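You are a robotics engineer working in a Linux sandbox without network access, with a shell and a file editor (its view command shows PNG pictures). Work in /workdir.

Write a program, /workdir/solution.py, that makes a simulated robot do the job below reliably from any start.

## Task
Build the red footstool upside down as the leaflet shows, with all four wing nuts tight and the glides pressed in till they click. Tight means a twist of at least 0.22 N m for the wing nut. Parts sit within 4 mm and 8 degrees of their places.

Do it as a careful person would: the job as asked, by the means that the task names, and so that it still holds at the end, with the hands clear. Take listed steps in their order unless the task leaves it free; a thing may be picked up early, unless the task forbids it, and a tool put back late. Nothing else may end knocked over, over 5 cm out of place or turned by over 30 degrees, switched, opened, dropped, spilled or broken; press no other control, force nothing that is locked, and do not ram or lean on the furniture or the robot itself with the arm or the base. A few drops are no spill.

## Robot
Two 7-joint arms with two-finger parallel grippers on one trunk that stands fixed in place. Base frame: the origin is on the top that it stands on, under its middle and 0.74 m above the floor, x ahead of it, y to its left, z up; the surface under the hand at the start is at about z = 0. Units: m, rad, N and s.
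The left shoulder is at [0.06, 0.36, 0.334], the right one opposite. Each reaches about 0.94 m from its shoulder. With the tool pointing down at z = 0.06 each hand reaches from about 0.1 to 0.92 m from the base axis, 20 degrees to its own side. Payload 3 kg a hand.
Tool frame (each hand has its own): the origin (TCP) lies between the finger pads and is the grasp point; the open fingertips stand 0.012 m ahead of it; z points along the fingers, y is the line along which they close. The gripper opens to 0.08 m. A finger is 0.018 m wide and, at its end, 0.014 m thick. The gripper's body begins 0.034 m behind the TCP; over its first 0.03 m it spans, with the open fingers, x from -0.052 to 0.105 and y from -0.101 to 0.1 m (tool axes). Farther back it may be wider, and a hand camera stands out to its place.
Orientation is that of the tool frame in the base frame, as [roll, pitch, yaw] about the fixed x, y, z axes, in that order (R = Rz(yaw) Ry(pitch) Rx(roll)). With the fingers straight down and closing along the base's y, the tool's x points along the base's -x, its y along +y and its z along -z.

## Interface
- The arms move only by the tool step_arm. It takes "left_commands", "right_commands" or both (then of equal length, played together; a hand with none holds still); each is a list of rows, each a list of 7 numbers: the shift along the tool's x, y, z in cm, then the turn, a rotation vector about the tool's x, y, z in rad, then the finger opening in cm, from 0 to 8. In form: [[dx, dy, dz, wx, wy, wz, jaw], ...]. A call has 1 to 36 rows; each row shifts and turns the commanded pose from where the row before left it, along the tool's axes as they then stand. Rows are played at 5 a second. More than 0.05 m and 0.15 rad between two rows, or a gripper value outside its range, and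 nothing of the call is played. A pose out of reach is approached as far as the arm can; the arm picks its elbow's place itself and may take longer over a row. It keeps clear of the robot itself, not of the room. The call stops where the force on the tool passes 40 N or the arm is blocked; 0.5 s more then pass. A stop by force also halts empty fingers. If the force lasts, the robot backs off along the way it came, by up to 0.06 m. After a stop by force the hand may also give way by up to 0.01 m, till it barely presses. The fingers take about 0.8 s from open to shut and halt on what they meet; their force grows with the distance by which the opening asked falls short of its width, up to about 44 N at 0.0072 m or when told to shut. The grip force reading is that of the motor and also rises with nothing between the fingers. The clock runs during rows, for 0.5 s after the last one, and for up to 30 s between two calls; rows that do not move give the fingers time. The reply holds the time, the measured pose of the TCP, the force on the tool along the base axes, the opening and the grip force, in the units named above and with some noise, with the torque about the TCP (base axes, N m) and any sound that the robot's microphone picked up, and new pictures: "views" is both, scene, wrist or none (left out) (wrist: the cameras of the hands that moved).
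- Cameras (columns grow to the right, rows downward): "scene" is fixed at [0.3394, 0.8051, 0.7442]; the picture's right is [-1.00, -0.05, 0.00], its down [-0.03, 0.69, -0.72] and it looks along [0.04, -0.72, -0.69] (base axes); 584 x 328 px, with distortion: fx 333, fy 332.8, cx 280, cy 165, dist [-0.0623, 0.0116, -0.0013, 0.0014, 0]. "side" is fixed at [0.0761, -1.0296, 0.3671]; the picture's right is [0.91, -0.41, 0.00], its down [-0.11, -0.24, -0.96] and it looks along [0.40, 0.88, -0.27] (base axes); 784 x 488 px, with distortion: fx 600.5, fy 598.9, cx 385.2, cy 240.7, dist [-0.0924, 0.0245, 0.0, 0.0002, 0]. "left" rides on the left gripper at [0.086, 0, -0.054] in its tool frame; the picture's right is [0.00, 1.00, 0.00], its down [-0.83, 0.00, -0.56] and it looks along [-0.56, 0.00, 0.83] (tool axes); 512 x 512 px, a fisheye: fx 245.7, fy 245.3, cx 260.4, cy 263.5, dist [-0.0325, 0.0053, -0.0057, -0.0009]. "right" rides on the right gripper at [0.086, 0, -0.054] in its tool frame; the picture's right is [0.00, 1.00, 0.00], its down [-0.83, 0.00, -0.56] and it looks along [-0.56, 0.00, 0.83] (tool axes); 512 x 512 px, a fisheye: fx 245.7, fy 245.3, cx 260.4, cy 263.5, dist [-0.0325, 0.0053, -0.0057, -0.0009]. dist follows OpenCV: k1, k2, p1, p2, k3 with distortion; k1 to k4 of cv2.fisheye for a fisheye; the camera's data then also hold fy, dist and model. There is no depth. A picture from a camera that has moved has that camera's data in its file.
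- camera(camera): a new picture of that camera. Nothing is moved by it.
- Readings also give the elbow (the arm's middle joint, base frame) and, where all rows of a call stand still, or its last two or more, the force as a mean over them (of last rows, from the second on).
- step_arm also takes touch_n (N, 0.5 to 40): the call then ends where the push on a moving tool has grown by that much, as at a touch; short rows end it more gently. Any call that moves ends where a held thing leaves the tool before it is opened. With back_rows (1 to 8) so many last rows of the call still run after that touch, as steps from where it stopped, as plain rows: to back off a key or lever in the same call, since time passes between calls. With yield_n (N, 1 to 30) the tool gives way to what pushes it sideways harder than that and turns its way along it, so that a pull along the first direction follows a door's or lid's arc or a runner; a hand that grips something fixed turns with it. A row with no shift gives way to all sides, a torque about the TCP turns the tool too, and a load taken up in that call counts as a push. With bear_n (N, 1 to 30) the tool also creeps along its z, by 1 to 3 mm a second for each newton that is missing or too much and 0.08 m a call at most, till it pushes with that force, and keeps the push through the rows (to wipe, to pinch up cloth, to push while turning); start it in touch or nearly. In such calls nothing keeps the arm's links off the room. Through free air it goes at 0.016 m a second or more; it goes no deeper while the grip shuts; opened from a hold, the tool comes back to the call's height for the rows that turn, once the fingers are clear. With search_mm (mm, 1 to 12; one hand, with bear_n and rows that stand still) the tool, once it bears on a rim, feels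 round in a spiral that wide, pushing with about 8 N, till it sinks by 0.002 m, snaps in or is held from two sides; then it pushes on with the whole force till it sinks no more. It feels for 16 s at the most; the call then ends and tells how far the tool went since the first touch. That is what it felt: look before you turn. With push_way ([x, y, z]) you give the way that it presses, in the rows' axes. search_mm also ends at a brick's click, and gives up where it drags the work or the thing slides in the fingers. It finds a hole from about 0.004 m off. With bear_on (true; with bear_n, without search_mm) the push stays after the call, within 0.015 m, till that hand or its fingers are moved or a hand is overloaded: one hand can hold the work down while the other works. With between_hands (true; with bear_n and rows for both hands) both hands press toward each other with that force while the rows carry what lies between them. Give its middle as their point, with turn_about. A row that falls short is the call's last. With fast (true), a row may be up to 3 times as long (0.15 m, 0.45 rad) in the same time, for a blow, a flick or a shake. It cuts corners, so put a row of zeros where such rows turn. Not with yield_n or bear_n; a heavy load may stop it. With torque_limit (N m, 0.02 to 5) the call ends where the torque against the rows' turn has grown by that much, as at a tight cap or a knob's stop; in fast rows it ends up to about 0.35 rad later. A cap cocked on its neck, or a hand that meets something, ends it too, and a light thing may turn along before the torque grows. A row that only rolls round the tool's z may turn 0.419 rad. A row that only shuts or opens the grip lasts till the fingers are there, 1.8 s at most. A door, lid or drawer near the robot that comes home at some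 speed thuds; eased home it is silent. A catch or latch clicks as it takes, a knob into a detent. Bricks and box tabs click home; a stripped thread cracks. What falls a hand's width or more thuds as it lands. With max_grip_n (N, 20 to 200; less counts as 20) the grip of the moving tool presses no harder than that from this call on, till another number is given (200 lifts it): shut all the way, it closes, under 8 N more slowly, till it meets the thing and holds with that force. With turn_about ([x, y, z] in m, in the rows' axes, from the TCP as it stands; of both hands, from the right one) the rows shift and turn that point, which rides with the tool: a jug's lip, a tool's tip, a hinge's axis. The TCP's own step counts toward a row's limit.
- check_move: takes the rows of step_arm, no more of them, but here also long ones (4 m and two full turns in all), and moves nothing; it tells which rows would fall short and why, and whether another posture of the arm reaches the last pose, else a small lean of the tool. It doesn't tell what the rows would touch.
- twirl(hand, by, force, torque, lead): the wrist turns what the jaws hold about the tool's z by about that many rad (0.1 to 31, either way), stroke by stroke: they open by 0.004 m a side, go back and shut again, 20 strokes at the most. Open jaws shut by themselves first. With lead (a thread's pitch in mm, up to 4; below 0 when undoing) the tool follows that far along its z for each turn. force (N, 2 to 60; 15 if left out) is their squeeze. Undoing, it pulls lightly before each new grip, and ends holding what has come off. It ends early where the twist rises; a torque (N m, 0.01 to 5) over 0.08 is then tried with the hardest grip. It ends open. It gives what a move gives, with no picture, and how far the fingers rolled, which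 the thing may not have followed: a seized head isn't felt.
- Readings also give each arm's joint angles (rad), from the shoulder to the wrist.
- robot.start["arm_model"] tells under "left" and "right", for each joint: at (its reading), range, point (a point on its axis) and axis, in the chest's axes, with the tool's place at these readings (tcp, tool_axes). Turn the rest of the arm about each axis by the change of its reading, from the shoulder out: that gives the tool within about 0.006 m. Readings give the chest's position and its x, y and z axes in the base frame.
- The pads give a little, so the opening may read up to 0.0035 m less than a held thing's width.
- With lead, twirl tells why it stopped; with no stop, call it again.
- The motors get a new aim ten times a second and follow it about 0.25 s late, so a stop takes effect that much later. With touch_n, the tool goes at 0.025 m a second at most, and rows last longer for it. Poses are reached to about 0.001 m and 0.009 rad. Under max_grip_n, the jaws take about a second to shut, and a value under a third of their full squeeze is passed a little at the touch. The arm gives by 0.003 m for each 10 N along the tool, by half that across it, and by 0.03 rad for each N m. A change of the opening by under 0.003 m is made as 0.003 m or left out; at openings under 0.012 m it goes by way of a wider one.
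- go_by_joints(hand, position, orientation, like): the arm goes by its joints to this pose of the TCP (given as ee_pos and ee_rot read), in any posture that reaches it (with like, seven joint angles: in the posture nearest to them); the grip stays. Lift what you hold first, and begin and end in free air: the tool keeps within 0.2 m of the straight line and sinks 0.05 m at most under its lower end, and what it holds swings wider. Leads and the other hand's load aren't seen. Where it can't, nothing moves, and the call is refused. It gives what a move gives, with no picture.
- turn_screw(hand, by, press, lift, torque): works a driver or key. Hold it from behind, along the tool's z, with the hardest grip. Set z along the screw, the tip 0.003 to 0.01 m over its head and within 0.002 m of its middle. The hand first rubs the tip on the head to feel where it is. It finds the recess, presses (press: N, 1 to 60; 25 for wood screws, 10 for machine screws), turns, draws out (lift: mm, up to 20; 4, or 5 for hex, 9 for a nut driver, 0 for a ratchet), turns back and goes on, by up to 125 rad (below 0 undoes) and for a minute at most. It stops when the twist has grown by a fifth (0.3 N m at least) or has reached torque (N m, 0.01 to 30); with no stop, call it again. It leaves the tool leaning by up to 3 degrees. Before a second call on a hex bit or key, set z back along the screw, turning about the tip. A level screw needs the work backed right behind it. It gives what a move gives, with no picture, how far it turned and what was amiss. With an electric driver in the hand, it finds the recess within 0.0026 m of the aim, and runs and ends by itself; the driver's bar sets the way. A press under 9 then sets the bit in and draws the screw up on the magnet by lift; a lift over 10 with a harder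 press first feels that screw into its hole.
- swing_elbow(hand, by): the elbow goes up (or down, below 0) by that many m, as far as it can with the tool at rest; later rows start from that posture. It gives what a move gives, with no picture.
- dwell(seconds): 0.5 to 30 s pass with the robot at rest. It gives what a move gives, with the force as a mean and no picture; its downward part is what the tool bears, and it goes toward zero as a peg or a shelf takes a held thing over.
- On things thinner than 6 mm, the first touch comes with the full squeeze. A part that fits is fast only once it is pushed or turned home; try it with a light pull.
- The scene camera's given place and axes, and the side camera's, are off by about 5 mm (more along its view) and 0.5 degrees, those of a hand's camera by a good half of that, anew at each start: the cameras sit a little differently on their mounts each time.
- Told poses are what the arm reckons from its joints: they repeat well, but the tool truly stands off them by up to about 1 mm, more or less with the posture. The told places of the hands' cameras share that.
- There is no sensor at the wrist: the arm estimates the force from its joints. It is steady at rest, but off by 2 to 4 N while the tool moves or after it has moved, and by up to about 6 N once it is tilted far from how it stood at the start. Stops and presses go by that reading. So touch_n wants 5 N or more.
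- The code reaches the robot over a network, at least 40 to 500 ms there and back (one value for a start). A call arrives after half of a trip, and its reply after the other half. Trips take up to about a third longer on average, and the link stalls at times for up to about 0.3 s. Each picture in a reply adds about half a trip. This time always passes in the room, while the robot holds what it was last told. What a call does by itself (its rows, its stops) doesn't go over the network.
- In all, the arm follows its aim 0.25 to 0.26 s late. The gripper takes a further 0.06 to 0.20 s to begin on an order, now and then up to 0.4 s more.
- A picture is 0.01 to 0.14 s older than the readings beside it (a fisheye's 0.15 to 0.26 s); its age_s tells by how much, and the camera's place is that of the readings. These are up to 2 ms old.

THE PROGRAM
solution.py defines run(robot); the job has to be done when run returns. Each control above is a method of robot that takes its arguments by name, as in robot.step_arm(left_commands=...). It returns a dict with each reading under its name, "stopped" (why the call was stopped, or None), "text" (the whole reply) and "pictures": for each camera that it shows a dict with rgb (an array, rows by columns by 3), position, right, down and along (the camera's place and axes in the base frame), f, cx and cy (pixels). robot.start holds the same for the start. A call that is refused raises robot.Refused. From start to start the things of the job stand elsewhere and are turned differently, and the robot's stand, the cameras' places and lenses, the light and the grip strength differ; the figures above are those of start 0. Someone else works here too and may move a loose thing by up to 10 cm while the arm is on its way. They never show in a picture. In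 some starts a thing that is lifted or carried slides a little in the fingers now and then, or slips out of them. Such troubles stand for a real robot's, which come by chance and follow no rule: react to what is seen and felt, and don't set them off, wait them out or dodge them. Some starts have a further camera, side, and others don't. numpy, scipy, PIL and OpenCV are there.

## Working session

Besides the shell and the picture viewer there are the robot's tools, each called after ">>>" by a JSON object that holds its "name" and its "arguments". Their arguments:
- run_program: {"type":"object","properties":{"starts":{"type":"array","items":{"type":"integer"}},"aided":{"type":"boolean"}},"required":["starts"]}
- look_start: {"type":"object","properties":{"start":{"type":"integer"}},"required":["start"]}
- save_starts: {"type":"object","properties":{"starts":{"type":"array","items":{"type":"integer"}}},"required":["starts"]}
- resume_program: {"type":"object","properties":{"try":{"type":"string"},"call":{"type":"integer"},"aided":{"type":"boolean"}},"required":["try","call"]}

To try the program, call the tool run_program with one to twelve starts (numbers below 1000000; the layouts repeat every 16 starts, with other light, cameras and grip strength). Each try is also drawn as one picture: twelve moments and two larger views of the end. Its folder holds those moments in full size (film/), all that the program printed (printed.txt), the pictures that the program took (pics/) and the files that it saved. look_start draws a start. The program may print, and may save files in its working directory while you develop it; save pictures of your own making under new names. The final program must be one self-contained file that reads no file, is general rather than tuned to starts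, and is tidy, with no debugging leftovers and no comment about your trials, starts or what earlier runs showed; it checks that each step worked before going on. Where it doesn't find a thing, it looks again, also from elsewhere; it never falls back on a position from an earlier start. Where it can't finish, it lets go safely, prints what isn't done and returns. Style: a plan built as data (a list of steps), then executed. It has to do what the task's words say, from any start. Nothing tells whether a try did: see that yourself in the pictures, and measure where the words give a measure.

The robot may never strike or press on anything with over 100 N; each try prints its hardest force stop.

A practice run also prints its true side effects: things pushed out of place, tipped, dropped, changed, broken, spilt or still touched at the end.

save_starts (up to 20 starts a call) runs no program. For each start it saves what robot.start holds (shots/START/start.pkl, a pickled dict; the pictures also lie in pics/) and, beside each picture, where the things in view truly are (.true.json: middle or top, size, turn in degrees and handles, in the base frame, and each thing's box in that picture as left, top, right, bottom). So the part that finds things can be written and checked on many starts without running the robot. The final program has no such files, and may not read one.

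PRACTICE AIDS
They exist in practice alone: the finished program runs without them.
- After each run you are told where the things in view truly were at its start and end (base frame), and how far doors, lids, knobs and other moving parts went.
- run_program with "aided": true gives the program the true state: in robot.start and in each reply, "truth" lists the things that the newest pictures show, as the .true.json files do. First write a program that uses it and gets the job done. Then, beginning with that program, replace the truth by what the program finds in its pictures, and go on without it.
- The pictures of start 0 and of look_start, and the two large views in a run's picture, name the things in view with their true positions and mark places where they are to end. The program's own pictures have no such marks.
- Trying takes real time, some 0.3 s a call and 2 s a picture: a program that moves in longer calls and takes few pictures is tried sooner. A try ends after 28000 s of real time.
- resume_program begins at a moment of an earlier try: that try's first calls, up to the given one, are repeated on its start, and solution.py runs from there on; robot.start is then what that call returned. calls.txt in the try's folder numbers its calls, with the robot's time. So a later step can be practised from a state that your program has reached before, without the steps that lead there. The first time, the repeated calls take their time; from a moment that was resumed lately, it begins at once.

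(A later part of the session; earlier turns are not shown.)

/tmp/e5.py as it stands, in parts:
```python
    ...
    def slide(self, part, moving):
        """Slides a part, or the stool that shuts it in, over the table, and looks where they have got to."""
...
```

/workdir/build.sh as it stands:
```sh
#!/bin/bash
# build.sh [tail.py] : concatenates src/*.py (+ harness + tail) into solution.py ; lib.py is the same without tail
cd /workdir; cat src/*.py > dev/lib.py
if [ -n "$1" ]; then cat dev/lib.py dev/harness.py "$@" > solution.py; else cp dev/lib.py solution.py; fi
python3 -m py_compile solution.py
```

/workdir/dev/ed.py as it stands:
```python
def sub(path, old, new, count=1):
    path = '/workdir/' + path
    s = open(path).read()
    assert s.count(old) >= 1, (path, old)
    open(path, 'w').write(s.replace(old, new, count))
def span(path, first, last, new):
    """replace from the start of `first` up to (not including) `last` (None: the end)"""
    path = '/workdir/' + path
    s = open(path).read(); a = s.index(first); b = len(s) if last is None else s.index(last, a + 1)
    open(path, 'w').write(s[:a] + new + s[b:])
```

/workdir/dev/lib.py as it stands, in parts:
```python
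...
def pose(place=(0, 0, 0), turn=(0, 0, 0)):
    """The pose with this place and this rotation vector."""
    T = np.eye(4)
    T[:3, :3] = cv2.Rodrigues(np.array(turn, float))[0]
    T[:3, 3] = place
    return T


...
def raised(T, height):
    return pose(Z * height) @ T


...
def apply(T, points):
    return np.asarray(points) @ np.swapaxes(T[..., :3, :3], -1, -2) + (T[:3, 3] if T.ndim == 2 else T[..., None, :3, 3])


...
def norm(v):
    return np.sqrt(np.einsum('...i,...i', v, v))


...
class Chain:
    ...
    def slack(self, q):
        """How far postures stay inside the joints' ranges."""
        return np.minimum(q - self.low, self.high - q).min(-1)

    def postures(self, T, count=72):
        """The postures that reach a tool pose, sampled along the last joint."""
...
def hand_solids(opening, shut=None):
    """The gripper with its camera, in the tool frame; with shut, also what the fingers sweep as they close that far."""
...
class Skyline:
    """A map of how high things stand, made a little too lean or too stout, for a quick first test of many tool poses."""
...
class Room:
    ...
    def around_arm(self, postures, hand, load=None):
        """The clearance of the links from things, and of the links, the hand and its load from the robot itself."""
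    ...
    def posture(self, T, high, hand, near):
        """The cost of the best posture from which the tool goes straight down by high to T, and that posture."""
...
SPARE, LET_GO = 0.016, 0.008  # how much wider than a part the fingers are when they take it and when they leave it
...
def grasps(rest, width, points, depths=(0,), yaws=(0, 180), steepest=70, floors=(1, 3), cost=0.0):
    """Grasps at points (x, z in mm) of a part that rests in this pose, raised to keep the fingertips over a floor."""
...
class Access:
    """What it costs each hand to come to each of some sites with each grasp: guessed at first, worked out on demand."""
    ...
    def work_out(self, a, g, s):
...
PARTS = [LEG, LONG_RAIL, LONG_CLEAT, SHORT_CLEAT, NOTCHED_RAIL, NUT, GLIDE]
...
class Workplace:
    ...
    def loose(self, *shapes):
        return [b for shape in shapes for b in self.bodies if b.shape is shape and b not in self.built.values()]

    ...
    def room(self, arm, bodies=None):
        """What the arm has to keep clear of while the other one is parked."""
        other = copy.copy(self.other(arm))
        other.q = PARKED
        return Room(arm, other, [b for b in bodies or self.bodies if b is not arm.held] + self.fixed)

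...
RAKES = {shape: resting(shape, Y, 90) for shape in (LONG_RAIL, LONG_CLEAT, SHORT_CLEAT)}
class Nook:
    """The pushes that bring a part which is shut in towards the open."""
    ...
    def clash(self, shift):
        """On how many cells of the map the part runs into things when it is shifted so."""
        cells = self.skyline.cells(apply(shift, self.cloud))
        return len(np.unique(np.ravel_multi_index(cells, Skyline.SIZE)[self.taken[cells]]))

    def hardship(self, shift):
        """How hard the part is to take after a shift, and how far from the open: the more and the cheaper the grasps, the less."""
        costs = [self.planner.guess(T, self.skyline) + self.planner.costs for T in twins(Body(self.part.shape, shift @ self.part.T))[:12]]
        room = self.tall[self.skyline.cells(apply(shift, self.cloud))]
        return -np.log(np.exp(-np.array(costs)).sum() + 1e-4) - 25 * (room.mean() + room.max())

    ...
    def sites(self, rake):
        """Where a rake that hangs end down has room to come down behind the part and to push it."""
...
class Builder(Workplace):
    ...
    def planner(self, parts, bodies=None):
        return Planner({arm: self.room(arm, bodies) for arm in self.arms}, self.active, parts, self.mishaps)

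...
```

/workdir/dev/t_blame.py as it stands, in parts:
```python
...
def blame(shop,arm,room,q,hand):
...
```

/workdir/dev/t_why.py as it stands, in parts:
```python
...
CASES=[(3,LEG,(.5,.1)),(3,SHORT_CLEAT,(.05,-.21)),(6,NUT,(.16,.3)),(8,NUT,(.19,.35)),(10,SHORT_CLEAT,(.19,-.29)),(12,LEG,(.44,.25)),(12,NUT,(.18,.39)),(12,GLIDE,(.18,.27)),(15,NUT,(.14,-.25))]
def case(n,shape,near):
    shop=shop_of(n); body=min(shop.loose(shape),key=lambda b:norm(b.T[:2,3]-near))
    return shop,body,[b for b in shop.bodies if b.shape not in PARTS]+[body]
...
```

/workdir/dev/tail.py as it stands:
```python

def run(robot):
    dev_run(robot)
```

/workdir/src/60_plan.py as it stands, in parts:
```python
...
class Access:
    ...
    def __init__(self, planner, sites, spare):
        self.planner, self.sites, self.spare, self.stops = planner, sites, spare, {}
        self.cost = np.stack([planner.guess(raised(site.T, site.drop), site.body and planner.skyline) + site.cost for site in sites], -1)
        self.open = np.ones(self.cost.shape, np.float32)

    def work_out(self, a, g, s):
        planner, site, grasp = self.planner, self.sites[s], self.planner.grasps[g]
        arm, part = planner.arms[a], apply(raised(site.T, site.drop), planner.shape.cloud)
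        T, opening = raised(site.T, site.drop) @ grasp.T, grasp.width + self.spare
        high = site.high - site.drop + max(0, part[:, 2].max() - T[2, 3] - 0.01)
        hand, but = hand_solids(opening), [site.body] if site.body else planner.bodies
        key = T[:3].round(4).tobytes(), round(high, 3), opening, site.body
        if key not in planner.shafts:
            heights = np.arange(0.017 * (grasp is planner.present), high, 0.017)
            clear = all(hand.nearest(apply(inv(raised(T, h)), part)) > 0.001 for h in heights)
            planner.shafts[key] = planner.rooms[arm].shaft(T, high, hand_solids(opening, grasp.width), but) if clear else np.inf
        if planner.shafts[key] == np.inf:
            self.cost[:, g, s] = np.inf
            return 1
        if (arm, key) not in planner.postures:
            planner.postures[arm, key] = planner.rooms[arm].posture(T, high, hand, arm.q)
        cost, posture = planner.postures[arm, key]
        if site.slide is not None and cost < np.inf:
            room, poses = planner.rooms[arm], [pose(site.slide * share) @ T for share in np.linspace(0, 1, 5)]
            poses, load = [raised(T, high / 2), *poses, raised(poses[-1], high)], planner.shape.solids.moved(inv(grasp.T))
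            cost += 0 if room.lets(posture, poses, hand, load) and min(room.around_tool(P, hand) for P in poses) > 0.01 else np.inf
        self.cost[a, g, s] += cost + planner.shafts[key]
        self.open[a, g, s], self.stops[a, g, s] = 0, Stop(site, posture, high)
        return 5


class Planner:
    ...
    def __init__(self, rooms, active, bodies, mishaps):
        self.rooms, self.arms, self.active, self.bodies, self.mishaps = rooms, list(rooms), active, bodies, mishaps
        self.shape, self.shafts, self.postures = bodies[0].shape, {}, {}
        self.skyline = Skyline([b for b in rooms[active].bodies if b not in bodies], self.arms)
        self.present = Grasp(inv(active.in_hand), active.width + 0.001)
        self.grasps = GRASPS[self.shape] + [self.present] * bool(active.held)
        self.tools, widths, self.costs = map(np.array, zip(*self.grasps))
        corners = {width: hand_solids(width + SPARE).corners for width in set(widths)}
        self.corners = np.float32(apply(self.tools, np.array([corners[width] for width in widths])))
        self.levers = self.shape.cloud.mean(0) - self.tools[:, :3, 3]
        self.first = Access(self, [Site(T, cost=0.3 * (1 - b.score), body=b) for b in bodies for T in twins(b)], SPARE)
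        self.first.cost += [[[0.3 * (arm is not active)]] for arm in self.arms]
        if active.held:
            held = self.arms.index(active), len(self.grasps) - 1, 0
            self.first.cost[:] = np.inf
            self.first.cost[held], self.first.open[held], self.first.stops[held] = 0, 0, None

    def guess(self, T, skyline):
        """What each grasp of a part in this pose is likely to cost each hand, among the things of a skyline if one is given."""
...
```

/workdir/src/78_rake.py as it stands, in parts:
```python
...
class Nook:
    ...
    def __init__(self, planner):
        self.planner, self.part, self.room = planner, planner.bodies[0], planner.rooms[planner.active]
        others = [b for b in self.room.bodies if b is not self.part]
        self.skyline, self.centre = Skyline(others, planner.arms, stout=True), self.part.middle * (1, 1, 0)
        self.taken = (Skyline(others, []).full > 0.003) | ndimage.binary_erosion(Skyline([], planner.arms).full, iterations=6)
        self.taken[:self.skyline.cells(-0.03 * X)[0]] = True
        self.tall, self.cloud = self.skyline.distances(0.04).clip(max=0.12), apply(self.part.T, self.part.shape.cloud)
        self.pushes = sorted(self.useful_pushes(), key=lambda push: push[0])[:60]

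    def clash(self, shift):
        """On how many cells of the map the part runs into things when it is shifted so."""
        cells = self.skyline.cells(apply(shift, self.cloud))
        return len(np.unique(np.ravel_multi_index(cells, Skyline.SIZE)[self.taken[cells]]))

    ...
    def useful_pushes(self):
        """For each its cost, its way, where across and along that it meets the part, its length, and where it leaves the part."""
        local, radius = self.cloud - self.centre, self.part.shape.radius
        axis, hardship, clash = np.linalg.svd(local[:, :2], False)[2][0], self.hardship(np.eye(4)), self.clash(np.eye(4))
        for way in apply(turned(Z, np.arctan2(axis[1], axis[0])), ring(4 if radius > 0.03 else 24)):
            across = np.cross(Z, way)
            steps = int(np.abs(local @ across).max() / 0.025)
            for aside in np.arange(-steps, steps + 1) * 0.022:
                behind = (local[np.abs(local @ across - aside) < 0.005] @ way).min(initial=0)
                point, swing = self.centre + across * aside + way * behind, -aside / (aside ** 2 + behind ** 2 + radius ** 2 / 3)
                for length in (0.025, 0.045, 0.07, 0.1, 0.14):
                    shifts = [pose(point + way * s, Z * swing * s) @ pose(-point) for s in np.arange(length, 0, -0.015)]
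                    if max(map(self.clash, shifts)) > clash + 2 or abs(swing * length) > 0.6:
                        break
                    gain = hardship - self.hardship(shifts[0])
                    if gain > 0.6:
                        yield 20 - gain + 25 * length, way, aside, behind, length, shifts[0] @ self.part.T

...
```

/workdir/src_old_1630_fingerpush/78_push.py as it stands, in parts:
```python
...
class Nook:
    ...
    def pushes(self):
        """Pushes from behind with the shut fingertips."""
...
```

```bash
cd /workdir/dev; cat > t_rake.py <<'EOF'
from t_blame import *
for k in map(int,sys.argv[1:]):
    c=CASES[k]
    shop,body,stays=case(*c); far=[b for b in shop.bodies if b.shape not in PARTS or b is body or norm(b.middle-body.middle)>0.13 or b.shape in RAKES]; shop.bodies=far
    t=time.time(); nook=Nook(shop.planner([body])); print(c[0],body.shape.name,len(nook.pushes),'now %.1f'%nook.hardship(np.eye(4)),'clash',nook.clash(np.eye(4)),f'{time.time()-t:.0f}s')
    print('   ',[(round(p[0],1),round(np.degrees(np.arctan2(p[1][1],p[1][0]))),round(p[2]*1000),p[4]) for p in nook.pushes[:12]])
    for shape in RAKES:
        rakes=[b for b in shop.loose(shape) if b is not body]
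        if not rakes: continue
        t=time.time(); sites=list(nook.sites(shape)); pl=shop.planner(rakes); 
        print('  ',shape.name,len(sites),f'{time.time()-t:.0f}s', sorted({(round(np.degrees(np.arctan2(s.slide[1],s.slide[0])))) for s in sites}))
        if not sites: continue
        last=Access(pl,sites,LET_GO); res=collections.Counter(); t=time.time()
        tot=last.cost+pl.costs[:,None]; idx=np.argwhere(np.isfinite(tot)); idx=idx[np.random.default_rng(0).permutation(len(idx))[:250]]
        for a,g,s in idx:
            n=last.work_out(a,g,s); arm=shop.arms[a]
            if n==1: r='shaft'
            elif np.isfinite(last.cost[a,g,s]): r='ok'
            elif last.stops[a,g,s].posture is not None and pl.rooms[arm].posture(raised(sites[s].T,0.004)@pl.grasps[g].T,last.stops[a,g,s].high,hand_solids(pl.grasps[g].width+LET_GO),arm.q)[0]<9: r='slide'
            else:
                T=raised(sites[s].T,0.004)@pl.grasps[g].T; qs=arm.chain.postures(T,48); qs=qs[arm.chain.slack(qs)>0.06]; hand=hand_solids(pl.grasps[g].width+LET_GO); room=pl.rooms[arm]
                if not len(qs): r='noIK'
                else:
                    rr=room.around_arm(qs,hand); r='up' if rr.max()>0.002 else blame(shop,arm,room,qs[rr.argmax()],hand)[0]
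            res[arm.hand[0]+' '+r]+=1
        print('      finite',np.isfinite(tot).sum(),dict(res.most_common(14)),f'{time.time()-t:.0f}s')
EOF
export OMP_NUM_THREADS=1; (timeout 550 python3 t_rake.py 1 5 7 > /tmp/a.txt 2>&1 &  timeout 550 python3 t_rake.py 2 6 3 > /tmp/b.txt 2>&1; wait); cat /tmp/a.txt /tmp/b.txt | cut -c1-330
```

```text
3 short cleat 15 now 5.9 clash 3 1s
    [(np.float64(6.5), 76, -22, 0.07), (np.float64(6.9), 76, 22, 0.07), (np.float64(8.4), 76, 0, 0.07), (np.float64(8.9), 76, 0, 0.1), (np.float64(9.2), 76, 44, 0.045), (np.float64(9.8), 76, 22, 0.045), (np.float64(10.1), 76, 66, 0.045), (np.float64(10.2), 76, -44, 0.045), (np.float64(10.6), 76, -22, 0.045), (np.float64(19.4), 7
   long rail 60 0s [76]
      finite 76841 {'r shaft': 76, 'l shaft': 63, 'l hand-otherbase': 30, 'r noIK': 18, 'r hand-ownbase': 18, 'l noIK': 16, 'r thing-l5': 8, 'l thing-l5': 6, 'l slide': 5, 'r slide': 3, 'l l5-o1': 2, 'l up': 2, 'l ok': 1, 'l hand-o1': 1} 6s
   long cleat 60 0s [76]
      finite 55200 {'l shaft': 60, 'r shaft': 45, 'r noIK': 28, 'l hand-otherbase': 25, 'r hand-ownbase': 24, 'l noIK': 10, 'r thing-l5': 10, 'l hand-o0': 8, 'r up': 8, 'l up': 6, 'l slide': 5, 'l hand-o1': 5, 'l thing-l5': 4, 'l l5-o1': 4} 7s
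12 leg 11 now 6.8 clash 0 0s
    [(np.float64(9.1), -5, 0, 0.045), (np.float64(9.3), -5, 22, 0.045), (np.float64(9.9), -5, -22, 0.07), (np.float64(11.6), -5, 22, 0.025), (np.float64(19.4), -5, 0, 0.025), (np.float64(19.7), -5, -22, 0.045), (np.float64(20.0), -5, -22, 0.025), (np.float64(20.1), -5, 0, 0.07), (np.float64(20.1), -5, -44, 0.045), (np.float64(20
   long rail 0 0s []
   long cleat 0 0s []
   short cleat 0 0s []
12 glide 13 now 6.5 clash 0 3s
    [(np.float64(10.1), 59, 0, 0.07), (np.float64(10.7), -61, 0, 0.025), (np.float64(10.7), -76, 0, 0.025), (np.float64(11.3), -151, 0, 0.14), (np.float64(11.4), 74, 0, 0.1), (np.float64(11.4), -91, 0, 0.025), (np.float64(11.9), 59, 0, 0.045), (np.float64(12.2), 74, 0, 0.14), (np.float64(12.8), 74, 0, 0.07), (np.float64(12.9), -
   long rail 46 0s [-151, -91, -76, -61, -16, 29, 44, 59, 74]
      finite 58128 {'r shaft': 88, 'l shaft': 79, 'l noIK': 19, 'r noIK': 14, 'l hand-ownbase': 12, 'l slide': 12, 'r hand-otherbase': 8, 'r l6-otherbase': 5, 'r ok': 3, 'r slide': 3, 'r l5-o1': 3, 'r hand-o0': 2, 'l up': 1, 'l thing-l5': 1} 6s
   long cleat 52 0s [-151, -91, -76, -61, -16, 29, 44, 59, 74]
      finite 47404 {'l shaft': 73, 'r shaft': 61, 'l noIK': 30, 'r noIK': 19, 'r hand-o0': 8, 'r hand-otherbase': 8, 'l slide': 7, 'l hand-ownbase': 7, 'r slide': 6, 'l ok': 6, 'r l6-otherbase': 5, 'l hand-own': 4, 'r ok': 4, 'r l5-o1': 4} 6s
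   short cleat 52 0s [-151, -91, -76, -61, -16, 29, 44, 59, 74]
      finite 43328 {'l shaft': 80, 'r shaft': 74, 'l noIK': 30, 'r noIK': 17, 'r hand-otherbase': 12, 'r l6-otherbase': 8, 'r slide': 6, 'l hand-ownbase': 5, 'l slide': 4, 'r up': 3, 'r ok': 2, 'l l4-own': 2, 'l up': 2, 'l ok': 1} 5s
6 wing nut 57 now 7.8 clash 0 2s
    [(np.float64(5.0), -43, 0, 0.1), (np.float64(5.3), -28, 0, 0.1), (np.float64(5.3), -43, 0, 0.07), (np.float64(5.4), -28, 0, 0.07), (np.float64(5.6), -58, 0, 0.07), (np.float64(5.7), -58, 0, 0.1), (np.float64(5.7), -13, 0, 0.07), (np.float64(5.9), -73, 0, 0.1), (np.float64(6.0), -88, 0, 0.1), (np.float64(6.2), -73, 0, 0.07), 
   long rail 226 0s [-148, -133, -118, -103, -88, -73, -58, -43, -28, -13, 2, 17, 32, 47, 62, 77]
      finite 273327 {'l shaft': 63, 'r shaft': 56, 'r hand-otherbase': 38, 'l hand-ownbase': 34, 'l noIK': 21, 'r noIK': 14, 'l slide': 6, 'l thing-l5': 4, 'r slide': 4, 'l l4-own': 2, 'r thing-l5': 2, 'l ok': 2, 'r thing-l4': 1, 'r ok': 1} 8s
   long cleat 228 0s [-148, -133, -118, -103, -88, -73, -58, -43, -28, -13, 2, 17, 32, 47, 62, 77]
      finite 200661 {'l shaft': 55, 'r shaft': 53, 'l noIK': 35, 'l hand-ownbase': 26, 'r noIK': 22, 'r hand-otherbase': 17, 'r hand-o0': 8, 'l hand-own': 6, 'l slide': 5, 'r slide': 3, 'r ok': 3, 'r up': 3, 'r l6-o1': 2, 'r l5-o1': 2} 6s
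   short cleat 228 0s [-148, -133, -118, -103, -88, -73, -58, -43, -28, -13, 2, 17, 32, 47, 62, 77]
      finite 183913 {'l shaft': 56, 'r shaft': 54, 'l noIK': 47, 'r hand-otherbase': 33, 'l hand-ownbase': 21, 'r noIK': 18, 'l slide': 5, 'r up': 2, 'r thing-l5': 2, 'r slide': 2, 'r l6-otherbase': 2, 'l l4-own': 2, 'r l5-o0': 1, 'l l5-ownbase': 1} 7s
12 wing nut 36 now 7.5 clash 0 2s
    [(np.float64(6.4), 69, 0, 0.14), (np.float64(6.9), 84, 0, 0.14), (np.float64(7.8), 84, 0, 0.1), (np.float64(7.9), 99, 0, 0.14), (np.float64(9.1), 84, 0, 0.07), (np.float64(9.3), 99, 0, 0.1), (np.float64(9.6), 69, 0, 0.1), (np.float64(9.8), 114, 0, 0.14), (np.float64(10.1), 69, 0, 0.07), (np.float64(10.6), 54, 0, 0.045), (np.
   long rail 136 0s [-96, -81, -66, -51, -36, -21, -6, 9, 24, 39, 54, 69, 84, 99, 114, 129]
      finite 149664 {'l shaft': 86, 'r shaft': 67, 'r hand-otherbase': 26, 'l hand-ownbase': 22, 'l noIK': 18, 'l slide': 11, 'r noIK': 6, 'r l6-otherbase': 3, 'l ok': 2, 'r l5-o1': 1, 'l l6-ownbase': 1, 'l l4-own': 1, 'r l4-o1': 1, 'l hand-own': 1} 7s
   long cleat 142 0s [-96, -81, -66, -51, -36, -21, -6, 9, 24, 39, 54, 69, 84, 99, 114, 129]
      finite 113501 {'l shaft': 60, 'r shaft': 55, 'l noIK': 44, 'l hand-ownbase': 35, 'r hand-otherbase': 17, 'r noIK': 9, 'r hand-o0': 7, 'r l6-otherbase': 5, 'l slide': 5, 'l up': 3, 'r up': 3, 'l ok': 2, 'r l6-o0': 2, 'l thing-l3': 1} 6s
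   short cleat 142 0s [-96, -81, -66, -51, -36, -21, -6, 9, 24, 39, 54, 69, 84, 99, 114, 129]
      finite 104147 {'l shaft': 55, 'l noIK': 55, 'r shaft': 42, 'l hand-ownbase': 31, 'r hand-otherbase': 27, 'r noIK': 10, 'l slide': 9, 'r up': 7, 'r l5-o0': 4, 'r l6-otherbase': 4, 'r slide': 2, 'l l5-ownbase': 1, 'l ok': 1, 'r l5-o1': 1} 5s
8 wing nut 55 now 7.3 clash 0 2s
    [(np.float64(6.8), 71, 0, 0.14), (np.float64(6.9), 56, 0, 0.14), (np.float64(7.0), 56, 0, 0.1), (np.float64(7.2), 11, 0, 0.045), (np.float64(7.2), -4, 0, 0.045), (np.float64(7.2), 26, 0, 0.045), (np.float64(7.3), 41, 0, 0.1), (np.float64(7.3), 56, 0, 0.07), (np.float64(7.3), 41, 0, 0.07), (np.float64(7.4), -19, 0, 0.045), (n
   long rail 216 0s [-109, -94, -79, -64, -49, -34, -19, -4, 11, 26, 41, 56, 71, 86, 101]
      finite 247907 {'l shaft': 74, 'r shaft': 66, 'l noIK': 29, 'l hand-ownbase': 24, 'r hand-otherbase': 21, 'r noIK': 9, 'r l6-otherbase': 6, 'l slide': 4, 'l thing-l5': 4, 'r up': 3, 'r thing-l5': 3, 'r slide': 2, 'l up': 1, 'r ok': 1} 7s
   long cleat 216 0s [-109, -94, -79, -64, -49, -34, -19, -4, 11, 26, 41, 56, 71, 86, 101]
      finite 179957 {'r shaft': 61, 'l shaft': 58, 'l noIK': 38, 'l hand-ownbase': 18, 'r hand-otherbase': 18, 'r hand-o0': 11, 'r noIK': 8, 'l slide': 7, 'l thing-l5': 6, 'l ok': 5, 'r l6-otherbase': 4, 'r l5-o1': 3, 'r thing-l5': 3, 'l hand-own': 3} 6s
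   short cleat 216 0s [-109, -94, -79, -64, -49, -34, -19, -4, 11, 26, 41, 56, 71, 86, 101]
      finite 165131 {'l shaft': 64, 'r shaft': 48, 'l noIK': 44, 'r hand-otherbase': 28, 'l hand-ownbase': 18, 'r noIK': 11, 'r l6-otherbase': 7, 'l slide': 7, 'r thing-l5': 5, 'l thing-l5': 4, 'r l5-o1': 2, 'r up': 2, 'r hand-o0': 2, 'l l4-own': 1} 5s
```

```bash
cd /workdir; cat > /tmp/e.py <<'EOF'
from ed import *
span('src/60_plan.py', "        self.cost = np.stack([planner.guess(", "        self.open = ", '''        self.cost = np.stack([self.guess(site) + site.cost for site in sites], -1)
''')
sub('src/60_plan.py', '''    def work_out(self, a, g, s):''', '''    def guess(self, site):
        T, planner = raised(site.T, site.drop), self.planner
        if site.slide is None:
            return planner.guess(T, site.body and planner.skyline)
        return np.max([planner.guess(pose(site.slide * share) @ T, planner.stout_skyline) for share in (0, 0.5, 1)], 0)

    def work_out(self, a, g, s):''')
span('src/60_plan.py', "        high = site.high - site.drop + max(0,", "        hand, but", '''        high = site.high - site.drop + max(0, part[:, 2].max() - T[2, 3] - 0.01) * (site.slide is None)
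''')
sub('src/60_plan.py', "heights = np.arange(0.017 * (grasp is planner.present), high, 0.017)", "heights = np.arange(0.017 * (grasp is planner.present), high, 0.017) if site.slide is None else ()")
sub('src/60_plan.py', "        self.skyline = Skyline([b for b in rooms[active].bodies if b not in bodies], self.arms)\n",
    "        others = [b for b in rooms[active].bodies if b not in bodies]\n        self.skyline, self.stout_skyline = Skyline(others, self.arms), Skyline(others, self.arms, stout=True)\n")
span('src/78_rake.py', "        others = [b for b in self.room", "        self.taken[:", '''        self.skyline, self.centre = planner.stout_skyline, self.part.middle * (1, 1, 0)
        self.taken = Skyline([b for b in self.room.bodies if b is not self.part], []).full > 0.003
        self.taken |= ndimage.binary_erosion(Skyline([], planner.arms).full, iterations=6)
''')
span('src/78_rake.py', "    def clash", "        return len(", '''    def clash(self, shift, way):
        """On how many cells of the map the part runs into things as it is shifted along a way."""
        points = apply(shift, self.cloud)
        cells = self.skyline.cells(points[(points - self.cloud) @ way >= 0])
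''')
sub('src/78_rake.py', "self.clash(np.eye(4))", "self.clash(np.eye(4), X)")
sub('src/78_rake.py', "max(map(self.clash, shifts))", "max(self.clash(shift, way) for shift in shifts)")
sub('src/78_rake.py', '''            steps = int(np.abs(local @ across).max() / 0.025)
            for aside in np.arange(-steps, steps + 1) * 0.022:''', '''            half = np.abs(local @ across).max() - 0.015
            for aside in np.linspace(-half, half, 7) if half > 0.02 else [0]:''')
sub('dev/t_rake.py', "nook.clash(np.eye(4))", "nook.clash(np.eye(4),X)")
sub('dev/t_rake.py', "round(p[0],1)", "round(float(p[0]),1)")
EOF
cd dev; PYTHONPATH=. python3 /tmp/e.py; cd ..; ./build.sh dev/tail.py; cd dev
export OMP_NUM_THREADS=1; (timeout 550 python3 t_push.py 3 15 6 8 > /tmp/a.txt 2>&1 &  timeout 550 python3 t_push.py 10 12 > /tmp/b.txt 2>&1; wait); cat /tmp/a.txt /tmp/b.txt | cut -c1-220
```

```text
3 33s loosen leg [0.5  0.02]
    aside glide [ 0.52 -0.12] l1.2 x-0 z9 p180 SPOT tilt180 z22 -> [0.54 0.54] t2
    loosen leg [0.5  0.02]
    rake long rail [ 0.49 -0.38] r12.2 x-15 z41 p-40 d4 SPOT tilt90 z94 -> [ 0.46 -0.01] by [38. -0.] result [0.52 0.1 ] turn 0 t11
    loosen short cleat [ 0.05 -0.21]
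    rake long rail [ 0.58 -0.56] r12.4 x-28 z41 p-20 d4 SPOT tilt90 z93 -> [ 0.   -0.23] by [12. 49.] result [ 0.06 -0.19] turn 26 t21
15 43s loosen wing nut [ 0.14 -0.25]
    rake long rail [ 0.47 -0.39] l11.2 x-15 z41 p-40 d4 SPOT tilt90 z94 -> [ 0.13 -0.28] by [-65.  88.] result [ 0.08 -0.17] turn 0 t18
    loosen glide [0.13 0.01]
    aside glide [0.13 0.01] l1.1 x0 z24 p-0 SPOT tilt0 z0 -> [0.6  0.56] t31
6 29s loosen wing nut [0.16 0.3 ]
    rake long rail [ 0.52 -0.24] r11.1 x-3 z50 p-20 d4 SPOT tilt90 z94 -> [0.13 0.33] by [  3. -75.] result [0.16 0.23] turn 0 t17
8 66s loosen wing nut [0.19 0.35]
    aside wing nut [0.22 0.4 ] r4.6 x0 z15 p-20 SPOT tilt0 z0 -> [ 0.6  -0.52] t12
    loosen wing nut [0.19 0.35]
    rake long rail [ 0.41 -0.26] r10.0 x-38 z45 p40 d4 SPOT tilt90 z94 -> [0.15 0.34] by [ 82. 120.] result [0.27 0.46] turn 0 t51
10 17s loosen short cleat [ 0.19 -0.29]
    aside notched rail [ 0.24 -0.41] r5.1 x-40 z30 p-20 SPOT tilt0 z0 -> [0.32 0.3 ] t3
    loosen short cleat [ 0.19 -0.29]
    rake long rail [ 0.53 -0.51] r14.5 x-35 z41 p-40 d4 SPOT tilt90 z94 -> [ 0.16 -0.2 ] by [  14. -144.] result [ 0.2  -0.43] turn 0 t9
12 61s loosen leg [0.44 0.16]
    aside leg [0.49 0.18] l0.4 x0 z152 p-0 SPOT tilt0 z0 -> [0.56 0.54] t1
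    loosen leg [0.44 0.16]
    rake long rail [ 0.46 -0.31] l12.4 x-15 z41 p-40 d4 SPOT tilt90 z94 -> [0.37 0.25] by [50. -4.] result [0.49 0.24] turn 22 t9
    loosen wing nut [0.18 0.39]
    rake long rail [ 0.56 -0.26] l9.9 x0 z30 p-10 d4 SPOT tilt90 z94 -> [0.15 0.36] by [ 15. 144.] result [0.2  0.53] turn 0 t27
    loosen glide [0.18 0.27]
    rake long rail [ 0.56 -0.26] r13.9 x0 z41 p-20 d4 SPOT tilt90 z94 -> [0.15 0.29] by [  7. -29.] result [0.18 0.25] turn 0 t44
    loosen glide [0.18 0.25]
    aside glide [0.18 0.25] r1.0 x0 z24 p-0 SPOT tilt0 z0 -> [ 0.48 -0.5 ] t54
```

```bash
cd /workdir
printf '\ndef run(robot):\n    dev_run(robot, stop=1)\n' > dev/tail1.py; ./build.sh dev/tail1.py
```

```text
(no output)
```

>>> {"name": "run_program", "arguments": {"starts": [58,63]}}

```text
start 58: the program ran to its end; ended at 217 s after 83 calls; force stops 0; side effects: none; picture: runs/035_start58/film.png
truly, at the start (base frame, m): padded footstool top middle [0.347, -0.175, 0.069], turned -94.0 degrees; turned leg middle [0.537, -0.066, 0.089], turned 84.0 degrees; turned leg middle [0.516, -0.183, 0.089], turned -24.0 degrees; turned leg middle [0.672, 0.13, 0.089], turned 162.0 degrees; turned leg middle [0.16, -0.024, 0.089], turned -2.0 degrees; long rail middle [0.428, -0.5, 0.024], turned -93.0 degrees; long rail middle [0.528, -0.513, 0.024], turned -102.0 degrees; notched rail middle [0.365, -0.434, 0.024], turned -91.0 degrees; notched rail middle [0.245, -0.41, 0.024], turned -101.0 degrees; long cleat middle [0.29, -0.601, 0.006], turned 106.0 degrees; short cleat middle [0.19, -0.291, 0.006], turned 95.0 degrees; wing nut middle [0.443, 0.286, 0.01], turned 83.0 degrees; wing nut middle [0.228, 0.036, 0.01], turned -175.0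 degrees; wing nut middle [0.162, 0.049, 0.01], turned 67.0 degrees; floor glide middle [0.055, 0.067, 0.011], turned -90.0 degrees; floor glide middle [0.418, 0.336, 0.011], turned -73.0 degrees
truly, at the end (base frame, m): padded footstool top middle [0.347, -0.175, 0.069], turned -94.0 degrees; turned leg middle [0.537, -0.066, 0.089], turned 84.0 degrees; turned leg middle [0.516, -0.183, 0.089], turned -24.0 degrees; turned leg middle [0.672, 0.13, 0.089], turned 162.0 degrees; turned leg middle [0.16, -0.024, 0.089], turned -2.0 degrees; long rail middle [0.428, -0.5, 0.024], turned -93.0 degrees; long rail middle [0.599, -0.59, 0.024], turned -149.0 degrees; notched rail middle [0.365, -0.434, 0.024], turned -91.0 degrees; notched rail middle [0.34, 0.289, 0.024], turned -119.0 degrees; long cleat middle [0.29, -0.601, 0.006], turned 106.0 degrees; short cleat middle [0.198, -0.384, 0.006], turned 95.0 degrees; wing nut middle [0.104, -0.222, 0.01], turned -83.0 degrees; wing nut middle [0.443, 0.286, 0.01], turned 83.0 degrees; wing nut middle [0.228, 0.036, 0.01], turned -175.0 degrees; wing nut middle [0.162, 0.049, 0.01], turned 67.0 degrees; floor glide middle [0.055, 0.067, 0.011], turned -90.0 degrees
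DONE 458

start 63: the program ran to its end; ended at 317 s after 115 calls; force stops 0; side effects: none; picture: runs/035_start63/film.png
truly, at the start (base frame, m): padded footstool top middle [0.292, -0.117, 0.069], turned -88.0 degrees; turned leg middle [0.342, 0.315, 0.089], turned -56.0 degrees; turned leg middle [-0.007, 0.146, 0.089], turned 68.0 degrees; turned leg middle [0.563, 0.159, 0.089], turned 121.0 degrees; turned leg middle [0.511, -0.013, 0.089], turned 21.0 degrees; long rail middle [0.415, -0.425, 0.024], turned -87.0 degrees; long rail middle [0.474, -0.389, 0.024], turned 94.0 degrees; notched rail middle [0.342, -0.489, 0.024], turned 70.0 degrees; notched rail middle [0.383, -0.642, 0.024], turned 23.0 degrees; long cleat middle [0.279, -0.45, 0.006], turned -87.0 degrees; short cleat middle [0.187, -0.427, 0.006], turned 88.0 degrees; wing nut middle [0.075, -0.059, 0.01], turned 90.0 degrees; wing nut middle [0.137, -0.246, 0.01], turned 15.0 degrees; wing nut middle [0.16, 0.088, 0.01], turned 161.0 degrees; wing nut middle [0.215, 0.32, 0.01], turned -132.0 degrees; floor glide middle [0.036, -0.075, 0.011], turned -87.0 degrees
truly, at the end (base frame, m): padded footstool top middle [0.292, -0.117, 0.069], turned -88.0 degrees; turned leg middle [0.342, 0.315, 0.089], turned -56.0 degrees; turned leg middle [-0.007, 0.146, 0.089], turned 68.0 degrees; turned leg middle [0.563, 0.159, 0.089], turned 121.0 degrees; turned leg middle [0.511, -0.013, 0.089], turned 21.0 degrees; long rail middle [0.54, 0.349, 0.024], turned -119.0 degrees; long rail middle [0.474, -0.389, 0.024], turned 94.0 degrees; notched rail middle [0.342, -0.489, 0.024], turned 70.0 degrees; notched rail middle [0.383, -0.642, 0.024], turned 23.0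 degrees; long cleat middle [0.279, -0.45, 0.006], turned -87.0 degrees; short cleat middle [0.187, -0.427, 0.006], turned 88.0 degrees; wing nut middle [0.172, 0.156, 0.01], turned 157.0 degrees; wing nut middle [0.083, -0.167, 0.01], turned 33.0 degrees; wing nut middle [0.16, 0.088, 0.01], turned 161.0 degrees; wing nut middle [0.215, 0.32, 0.01], turned -132.0 degrees; floor glide middle [0.036, -0.075, 0.011], turned -87.0 degrees
DONE 461
```

```bash
cd /workdir; cat dev/lg.sh; for s in 58 63; do awk '/saved s0_1/{p=1} p' runs/035_start$s/log.txt | grep -E "^(--|!!|==)|SLID|REFUSED|OTHER|leant|held|refit|found|TOUCH" | cut -c1-200; echo; done
```

```text
#!/bin/bash
# compact log: lg.sh RUN [from_call [to_call]]   (env V=1 keeps force/torque and look rows)
python3 - "$@" <<'PY'
import sys,re,glob,os
f=glob.glob(f'/workdir/runs/{sys.argv[1]}*/log.txt')[0]; a=int(sys.argv[2]) if len(sys.argv)>2 else 0; b=int(sys.argv[3]) if len(sys.argv)>3 else 1e9
call=0; V=os.environ.get('V')
for l in open(f):
    m=re.match(r'#(\d+)',l); call=int(m[1]) if m else call
    if not a<=call<=b: continue
    l=re.sub(r'step_ar (right|left_)=','',l.rstrip()); l=re.sub(r' +',' ',l).replace('[ ','[').replace(' ]',']').replace('views=wrist','V').replace('go_by_j','J')
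    l=re.sub(r'stopped in row (\d+) \((right|left) hand\):',r'row\1',l); l=re.sub(r'(\d)\.(?=[ \]])',r'\1',l)
    if l.startswith((' refit',' held',' nut',' found')): l=re.sub(r'(\.\d)\d(?=[ \]])',lambda m:m[1],l.split(' at ')[1]).join([l.split(' at ')[0].replace('score ','')+' ',''])
    if not V:
        l=re.sub(r' M \[.*?\]','',l); l=re.sub(r' g[\d.]+','',l)
        if ' V ' in l: l=l.split(' ')[0]+' V'
        f3=re.search(r' F \[(.*?)\]',l)
        if f3 and max(abs(float(x)) for x in f3[1].split())<5: l=l.replace(f3[0],'')
    print(l[:230])
PY
== saved s0_1 at call 27, cpu 27 t55 mem 375
-- loosen short cleat [ 188.87 -291.28    5.91]
-- aside short cleat: None (0.0s)
!! TROUBLE the short cleat cannot be set aside < make_room <lambda> _loosen loosen put_aside
-- aside notched rail: r4.8 x-40 z30 p-20 w16 from [ 245. -410.    0.] SPOT tilt0 to [340. 290.   0.] (1.5s)
  refit notched rail score 0.91 at [ 244.85 -408.87    0.01] yaw 78.9 tilt 0.0 moved [ 0.94 -0.14 -0.  ] [-0.   -0.01 -0.14]
  refit notched rail score 0.83 at [ 244.86 -408.4     0.02] yaw 79.0 tilt 0.0 moved [0.46 0.08 0.01] [-0.   -0.    0.08]
  held notched rail score 0.78 at [ 244.64 -409.2    73.02] yaw 77.9 tilt 0.6 moved [ 0.74  0.09 -0.69] [0.26 0.45 0.88]
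#39 go_by_joints REFUSED it found no way there; nothing moved [-0.32 -0.05  0.2   2.35 -1.73 -0.33  0.42] [ 1.11  0.59  0.04  2.   -0.26  0.22  0.34]
  held notched rail score 0.79 at [339.55 288.83  73.17] yaw 59.2 tilt 0.4 moved [ 0.1   0.02 -0.22] [ 0.16 -0.06  0.14]
  refit notched rail score 0.79 at [339.47 290.49   0.  ] yaw 61.2 tilt 0.0 moved [0.16 0.7  0.  ] [-0.   -0.    1.22]
-- loosen short cleat [ 188.87 -291.28    5.91]
-- aside short cleat: None (0.0s)
!! TROUBLE the short cleat cannot be set aside < make_room <lambda> _loosen loosen put_aside
-- rake long rail: r16.7 x-23 z47 p-50 w16 d4 from [ 527. -513.   -0.] SPOT tilt90 to [ 156. -198.   94.] (3.0s) [   9.76 -104.55    0.  ] result [ 198.16 -390.85    0.01]
  refit long rail score 0.79 at [ 527.57 -512.52   -0.09] yaw 78.4 tilt 0.0 moved [ 0.66 -0.04 -0.03] [-0.   -0.01 -0.02]
  refit long rail score 0.64 at [ 528.75 -512.88   -0.18] yaw 77.5 tilt 0.0 moved [-0.12 -1.23 -0.1 ] [-0.01 -0.02 -0.91]
  held long rail score 0.56 at [ 528.64 -512.3    64.96] yaw 77.1 tilt 0.5 moved [-0.38  0.13 -0.21] [0.37 0.37 0.26]
  held long rail score 0.49 at [ 157.48 -197.71  163.16] yaw -134.8 tilt 90.5 moved [-0.53 -0.02 -0.29] [0.04 0.18 0.07]
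-- aside long rail: r1.3 x-23 z46 p-51 w17 held SPOT tilt0 to [ 600. -590.    0.] (0.5s)
  held long rail score 0.55 at [ 600.26 -589.91   64.82] yaw 30.3 tilt 0.1 moved [ 0.34 -0.09  0.12] [-0.28 -0.26 -0.04]
#73 t198.5 r step_ar right=9 touch=6 p [ 580.5 -601.5   46.8] F [-0.9 -0.3  0.6] M [-0.09 -0.12 -0.03] w15.6 g41.0 stopped in row 9 (right hand): TOUCH 
  refit long rail score 0.79 at [ 599.16 -589.66   -0.03] yaw 30.4 tilt 0.0 moved [-0.56  0.71 -0.03] [ 0.   -0.01  0.43]
-- review [ 198.16 -390.85    5.91]
  refit short cleat score 0.84 at [ 197.27 -383.97    0.  ] yaw -84.9 tilt 0.0 moved [-6.93 -0.25 -0.01] [-0.    0.   -0.28]
  refit notched rail score 0.77 at [ 364.35 -433.64   -0.01] yaw 88.4 tilt 0.0 moved [ 0.4  -0.36 -0.01] [-0.    0.   -0.12]
  refit wing nut score 0.78 at [ 104.33 -221.13   -0.  ] yaw -83.8 tilt 0.0 moved [-0.73  0.33 -0.  ] [-0.    0.   -0.06]
== saved s1_1 at call 83, cpu 50 t217 mem 458

== saved s0_1 at call 35, cpu 30 t105 mem 385
-- loosen wing nut [ 136.8  -245.08   10.89]
-- aside wing nut: None (0.1s)
!! TROUBLE the wing nut cannot be set aside < make_room <lambda> _loosen loosen put_aside
-- rake long rail: l10.6 x-15 z41 p-40 w16 d4 from [ 415. -425.   -0.] SPOT tilt90 to [ 128. -274.   94.] (7.5s) [-57.22  88.17   0.  ] result [  82.36 -161.2    -0.  ]
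  refit long rail score 0.84 at [ 415.99 -423.87   -0.04] yaw -87.2 tilt 0.0 moved [-1.06  0.81 -0.02] [-0.   -0.   -0.15]
  refit long rail score 0.60 at [ 415.7  -424.04   -0.03] yaw -87.3 tilt 0.0 moved [ 0.16 -0.29  0.01] [-0.    0.   -0.02]
  held long rail score 0.45 at [ 415.93 -423.71   65.29] yaw -87.8 tilt 0.4 moved [-0.3   0.1   0.13] [0.63 0.19 0.38]
  held long rail score 0.53 at [ 128.04 -274.38  163.48] yaw -113.9 tilt 91.2 moved [-0.71  0.09 -0.57] [ 0.03  0.68 -0.01]
-- aside long rail: l1.2 x-16 z40 p-41 w17 held SPOT tilt0 to [540. 350.   0.] (0.6s)
  held long rail score 0.61 at [539.96 350.5   64.09] yaw -119.6 tilt 0.5 moved [ 1.15 -0.04 -0.1 ] [-0.06 -0.34 -0.23]
#62 t189.7 l step_ar left_=9 touch=6 p [547.3 362.8  41.3] F [ 0.5 -1.2 -0.6] M [ 0.34  0.25 -0.02] w15.8 g37.0 stopped in row 9 (left hand): TOUCH head pan, tilt: [-0.264, 1.126]
  refit long rail score 0.58 at [540.09 349.94   0.01] yaw -119.5 tilt 0.0 moved [0.01 0.11 0.01] [-0.01  0.    0.5 ]
-- review [  82.36 -161.2    10.89]
  refit wing nut score 0.92 at [ 74.95 -57.34  -0.01] yaw 90.9 tilt 0.0 moved [ 1.34 -0.04 -0.  ] [ 0.   -0.    0.36]
  refit wing nut score 0.78 at [  83.32 -164.8    -0.  ] yaw -156.9 tilt 0.0 moved [0.2  3.72 0.  ] [-0.    0.    5.15]
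  refit glide score 0.71 at [133.97  10.72   0.01] yaw 9.9 tilt 0.0 moved [ 0.98  1.21 -0.  ] [ 0.  0. -0.]
  refit glide score 0.67 at [ 35.72 -73.18   0.01] yaw 97.0 tilt 0.0 moved [ 1.22 -0.54 -0.  ] [-0.  0. -0.]
-- loosen wing nut [ 74.95 -57.34  10.88]
-- aside wing nut: l5.2 x0 z16 p40 w34 from [ 75. -57.  -0.] SPOT tilt0 to [160. 170.   0.] (1.3s)
  refit wing nut score 0.70 at [ 76.53 -58.09  -0.01] yaw 90.5 tilt 0.0 moved [-0.78 -1.57  0.  ] [-0.   -0.   -0.33]
  refit wing nut score 0.82 at [ 76.53 -57.79  -0.01] yaw 90.1 tilt 0.0 moved [ 0.3  -0.01  0.  ] [-0.   -0.   -0.45]
  held wing nut score 0.08 at [ 76.01 -58.02  65.21] yaw 90.2 tilt 0.2 moved [-0.09 -0.02 -0.06] [ 0. -0.  0.]
  held wing nut score 0.10 at [159.4  170.71  64.88] yaw 60.2 tilt 0.1 moved [ 0.7  -0.04  0.52] [0.   0.03 0.01]
#88 t250.5 l step_ar left_=9 touch=6 p [160.3 169.5  16. ] F [ 2.4 -2.2  1.3] M [-0.2   0.12  0.18] w9.7 g36.5 stopped in row 9 (left hand): TOUCH head pan, tilt: [-0.264, 1.126]
  refit wing nut score 0.32 at [173.89 153.94   6.46] yaw 30.7 tilt 85.0 moved [ -1.65 -10.6   -3.48] [-82.99  21.71 -23.69]
-- loosen glide [133.97  10.72  10.91]
-- aside glide: r1.1 x0 z24 p-0 w24 from [134.  11.   0.] SPOT tilt0 to [ 600. -590.    0.] (0.5s)
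  refit glide score 0.77 at [133.16   8.04   0.01] yaw 175.3 tilt 0.0 moved [0.59 2.73 0.  ] [-0. -0. -0.]
  refit glide score 0.69 at [132.59   7.86   0.02] yaw 175.3 tilt 0.0 moved [0.55 0.23 0.  ] [-0.  0. -0.]
  held glide score 0.42 at [132.68   7.89  65.99] yaw 175.0 tilt 0.2 moved [-0.29  0.17 -0.19] [ 0.11 -0.07  0.  ]
  held glide score 0.70 at [ 600.16 -589.6    64.97] yaw 0.1 tilt 0.3 moved [ 0.43  0.11 -0.18] [ 0.1  -0.12  0.  ]
  refit glide score 0.88 at [ 600.1 -589.2    0. ] yaw -0.0 tilt 0.0 moved [0.1 0.8 0. ] [ 0.  0. -0.]
== saved s1_1 at call 115, cpu 89 t317 mem 461
```

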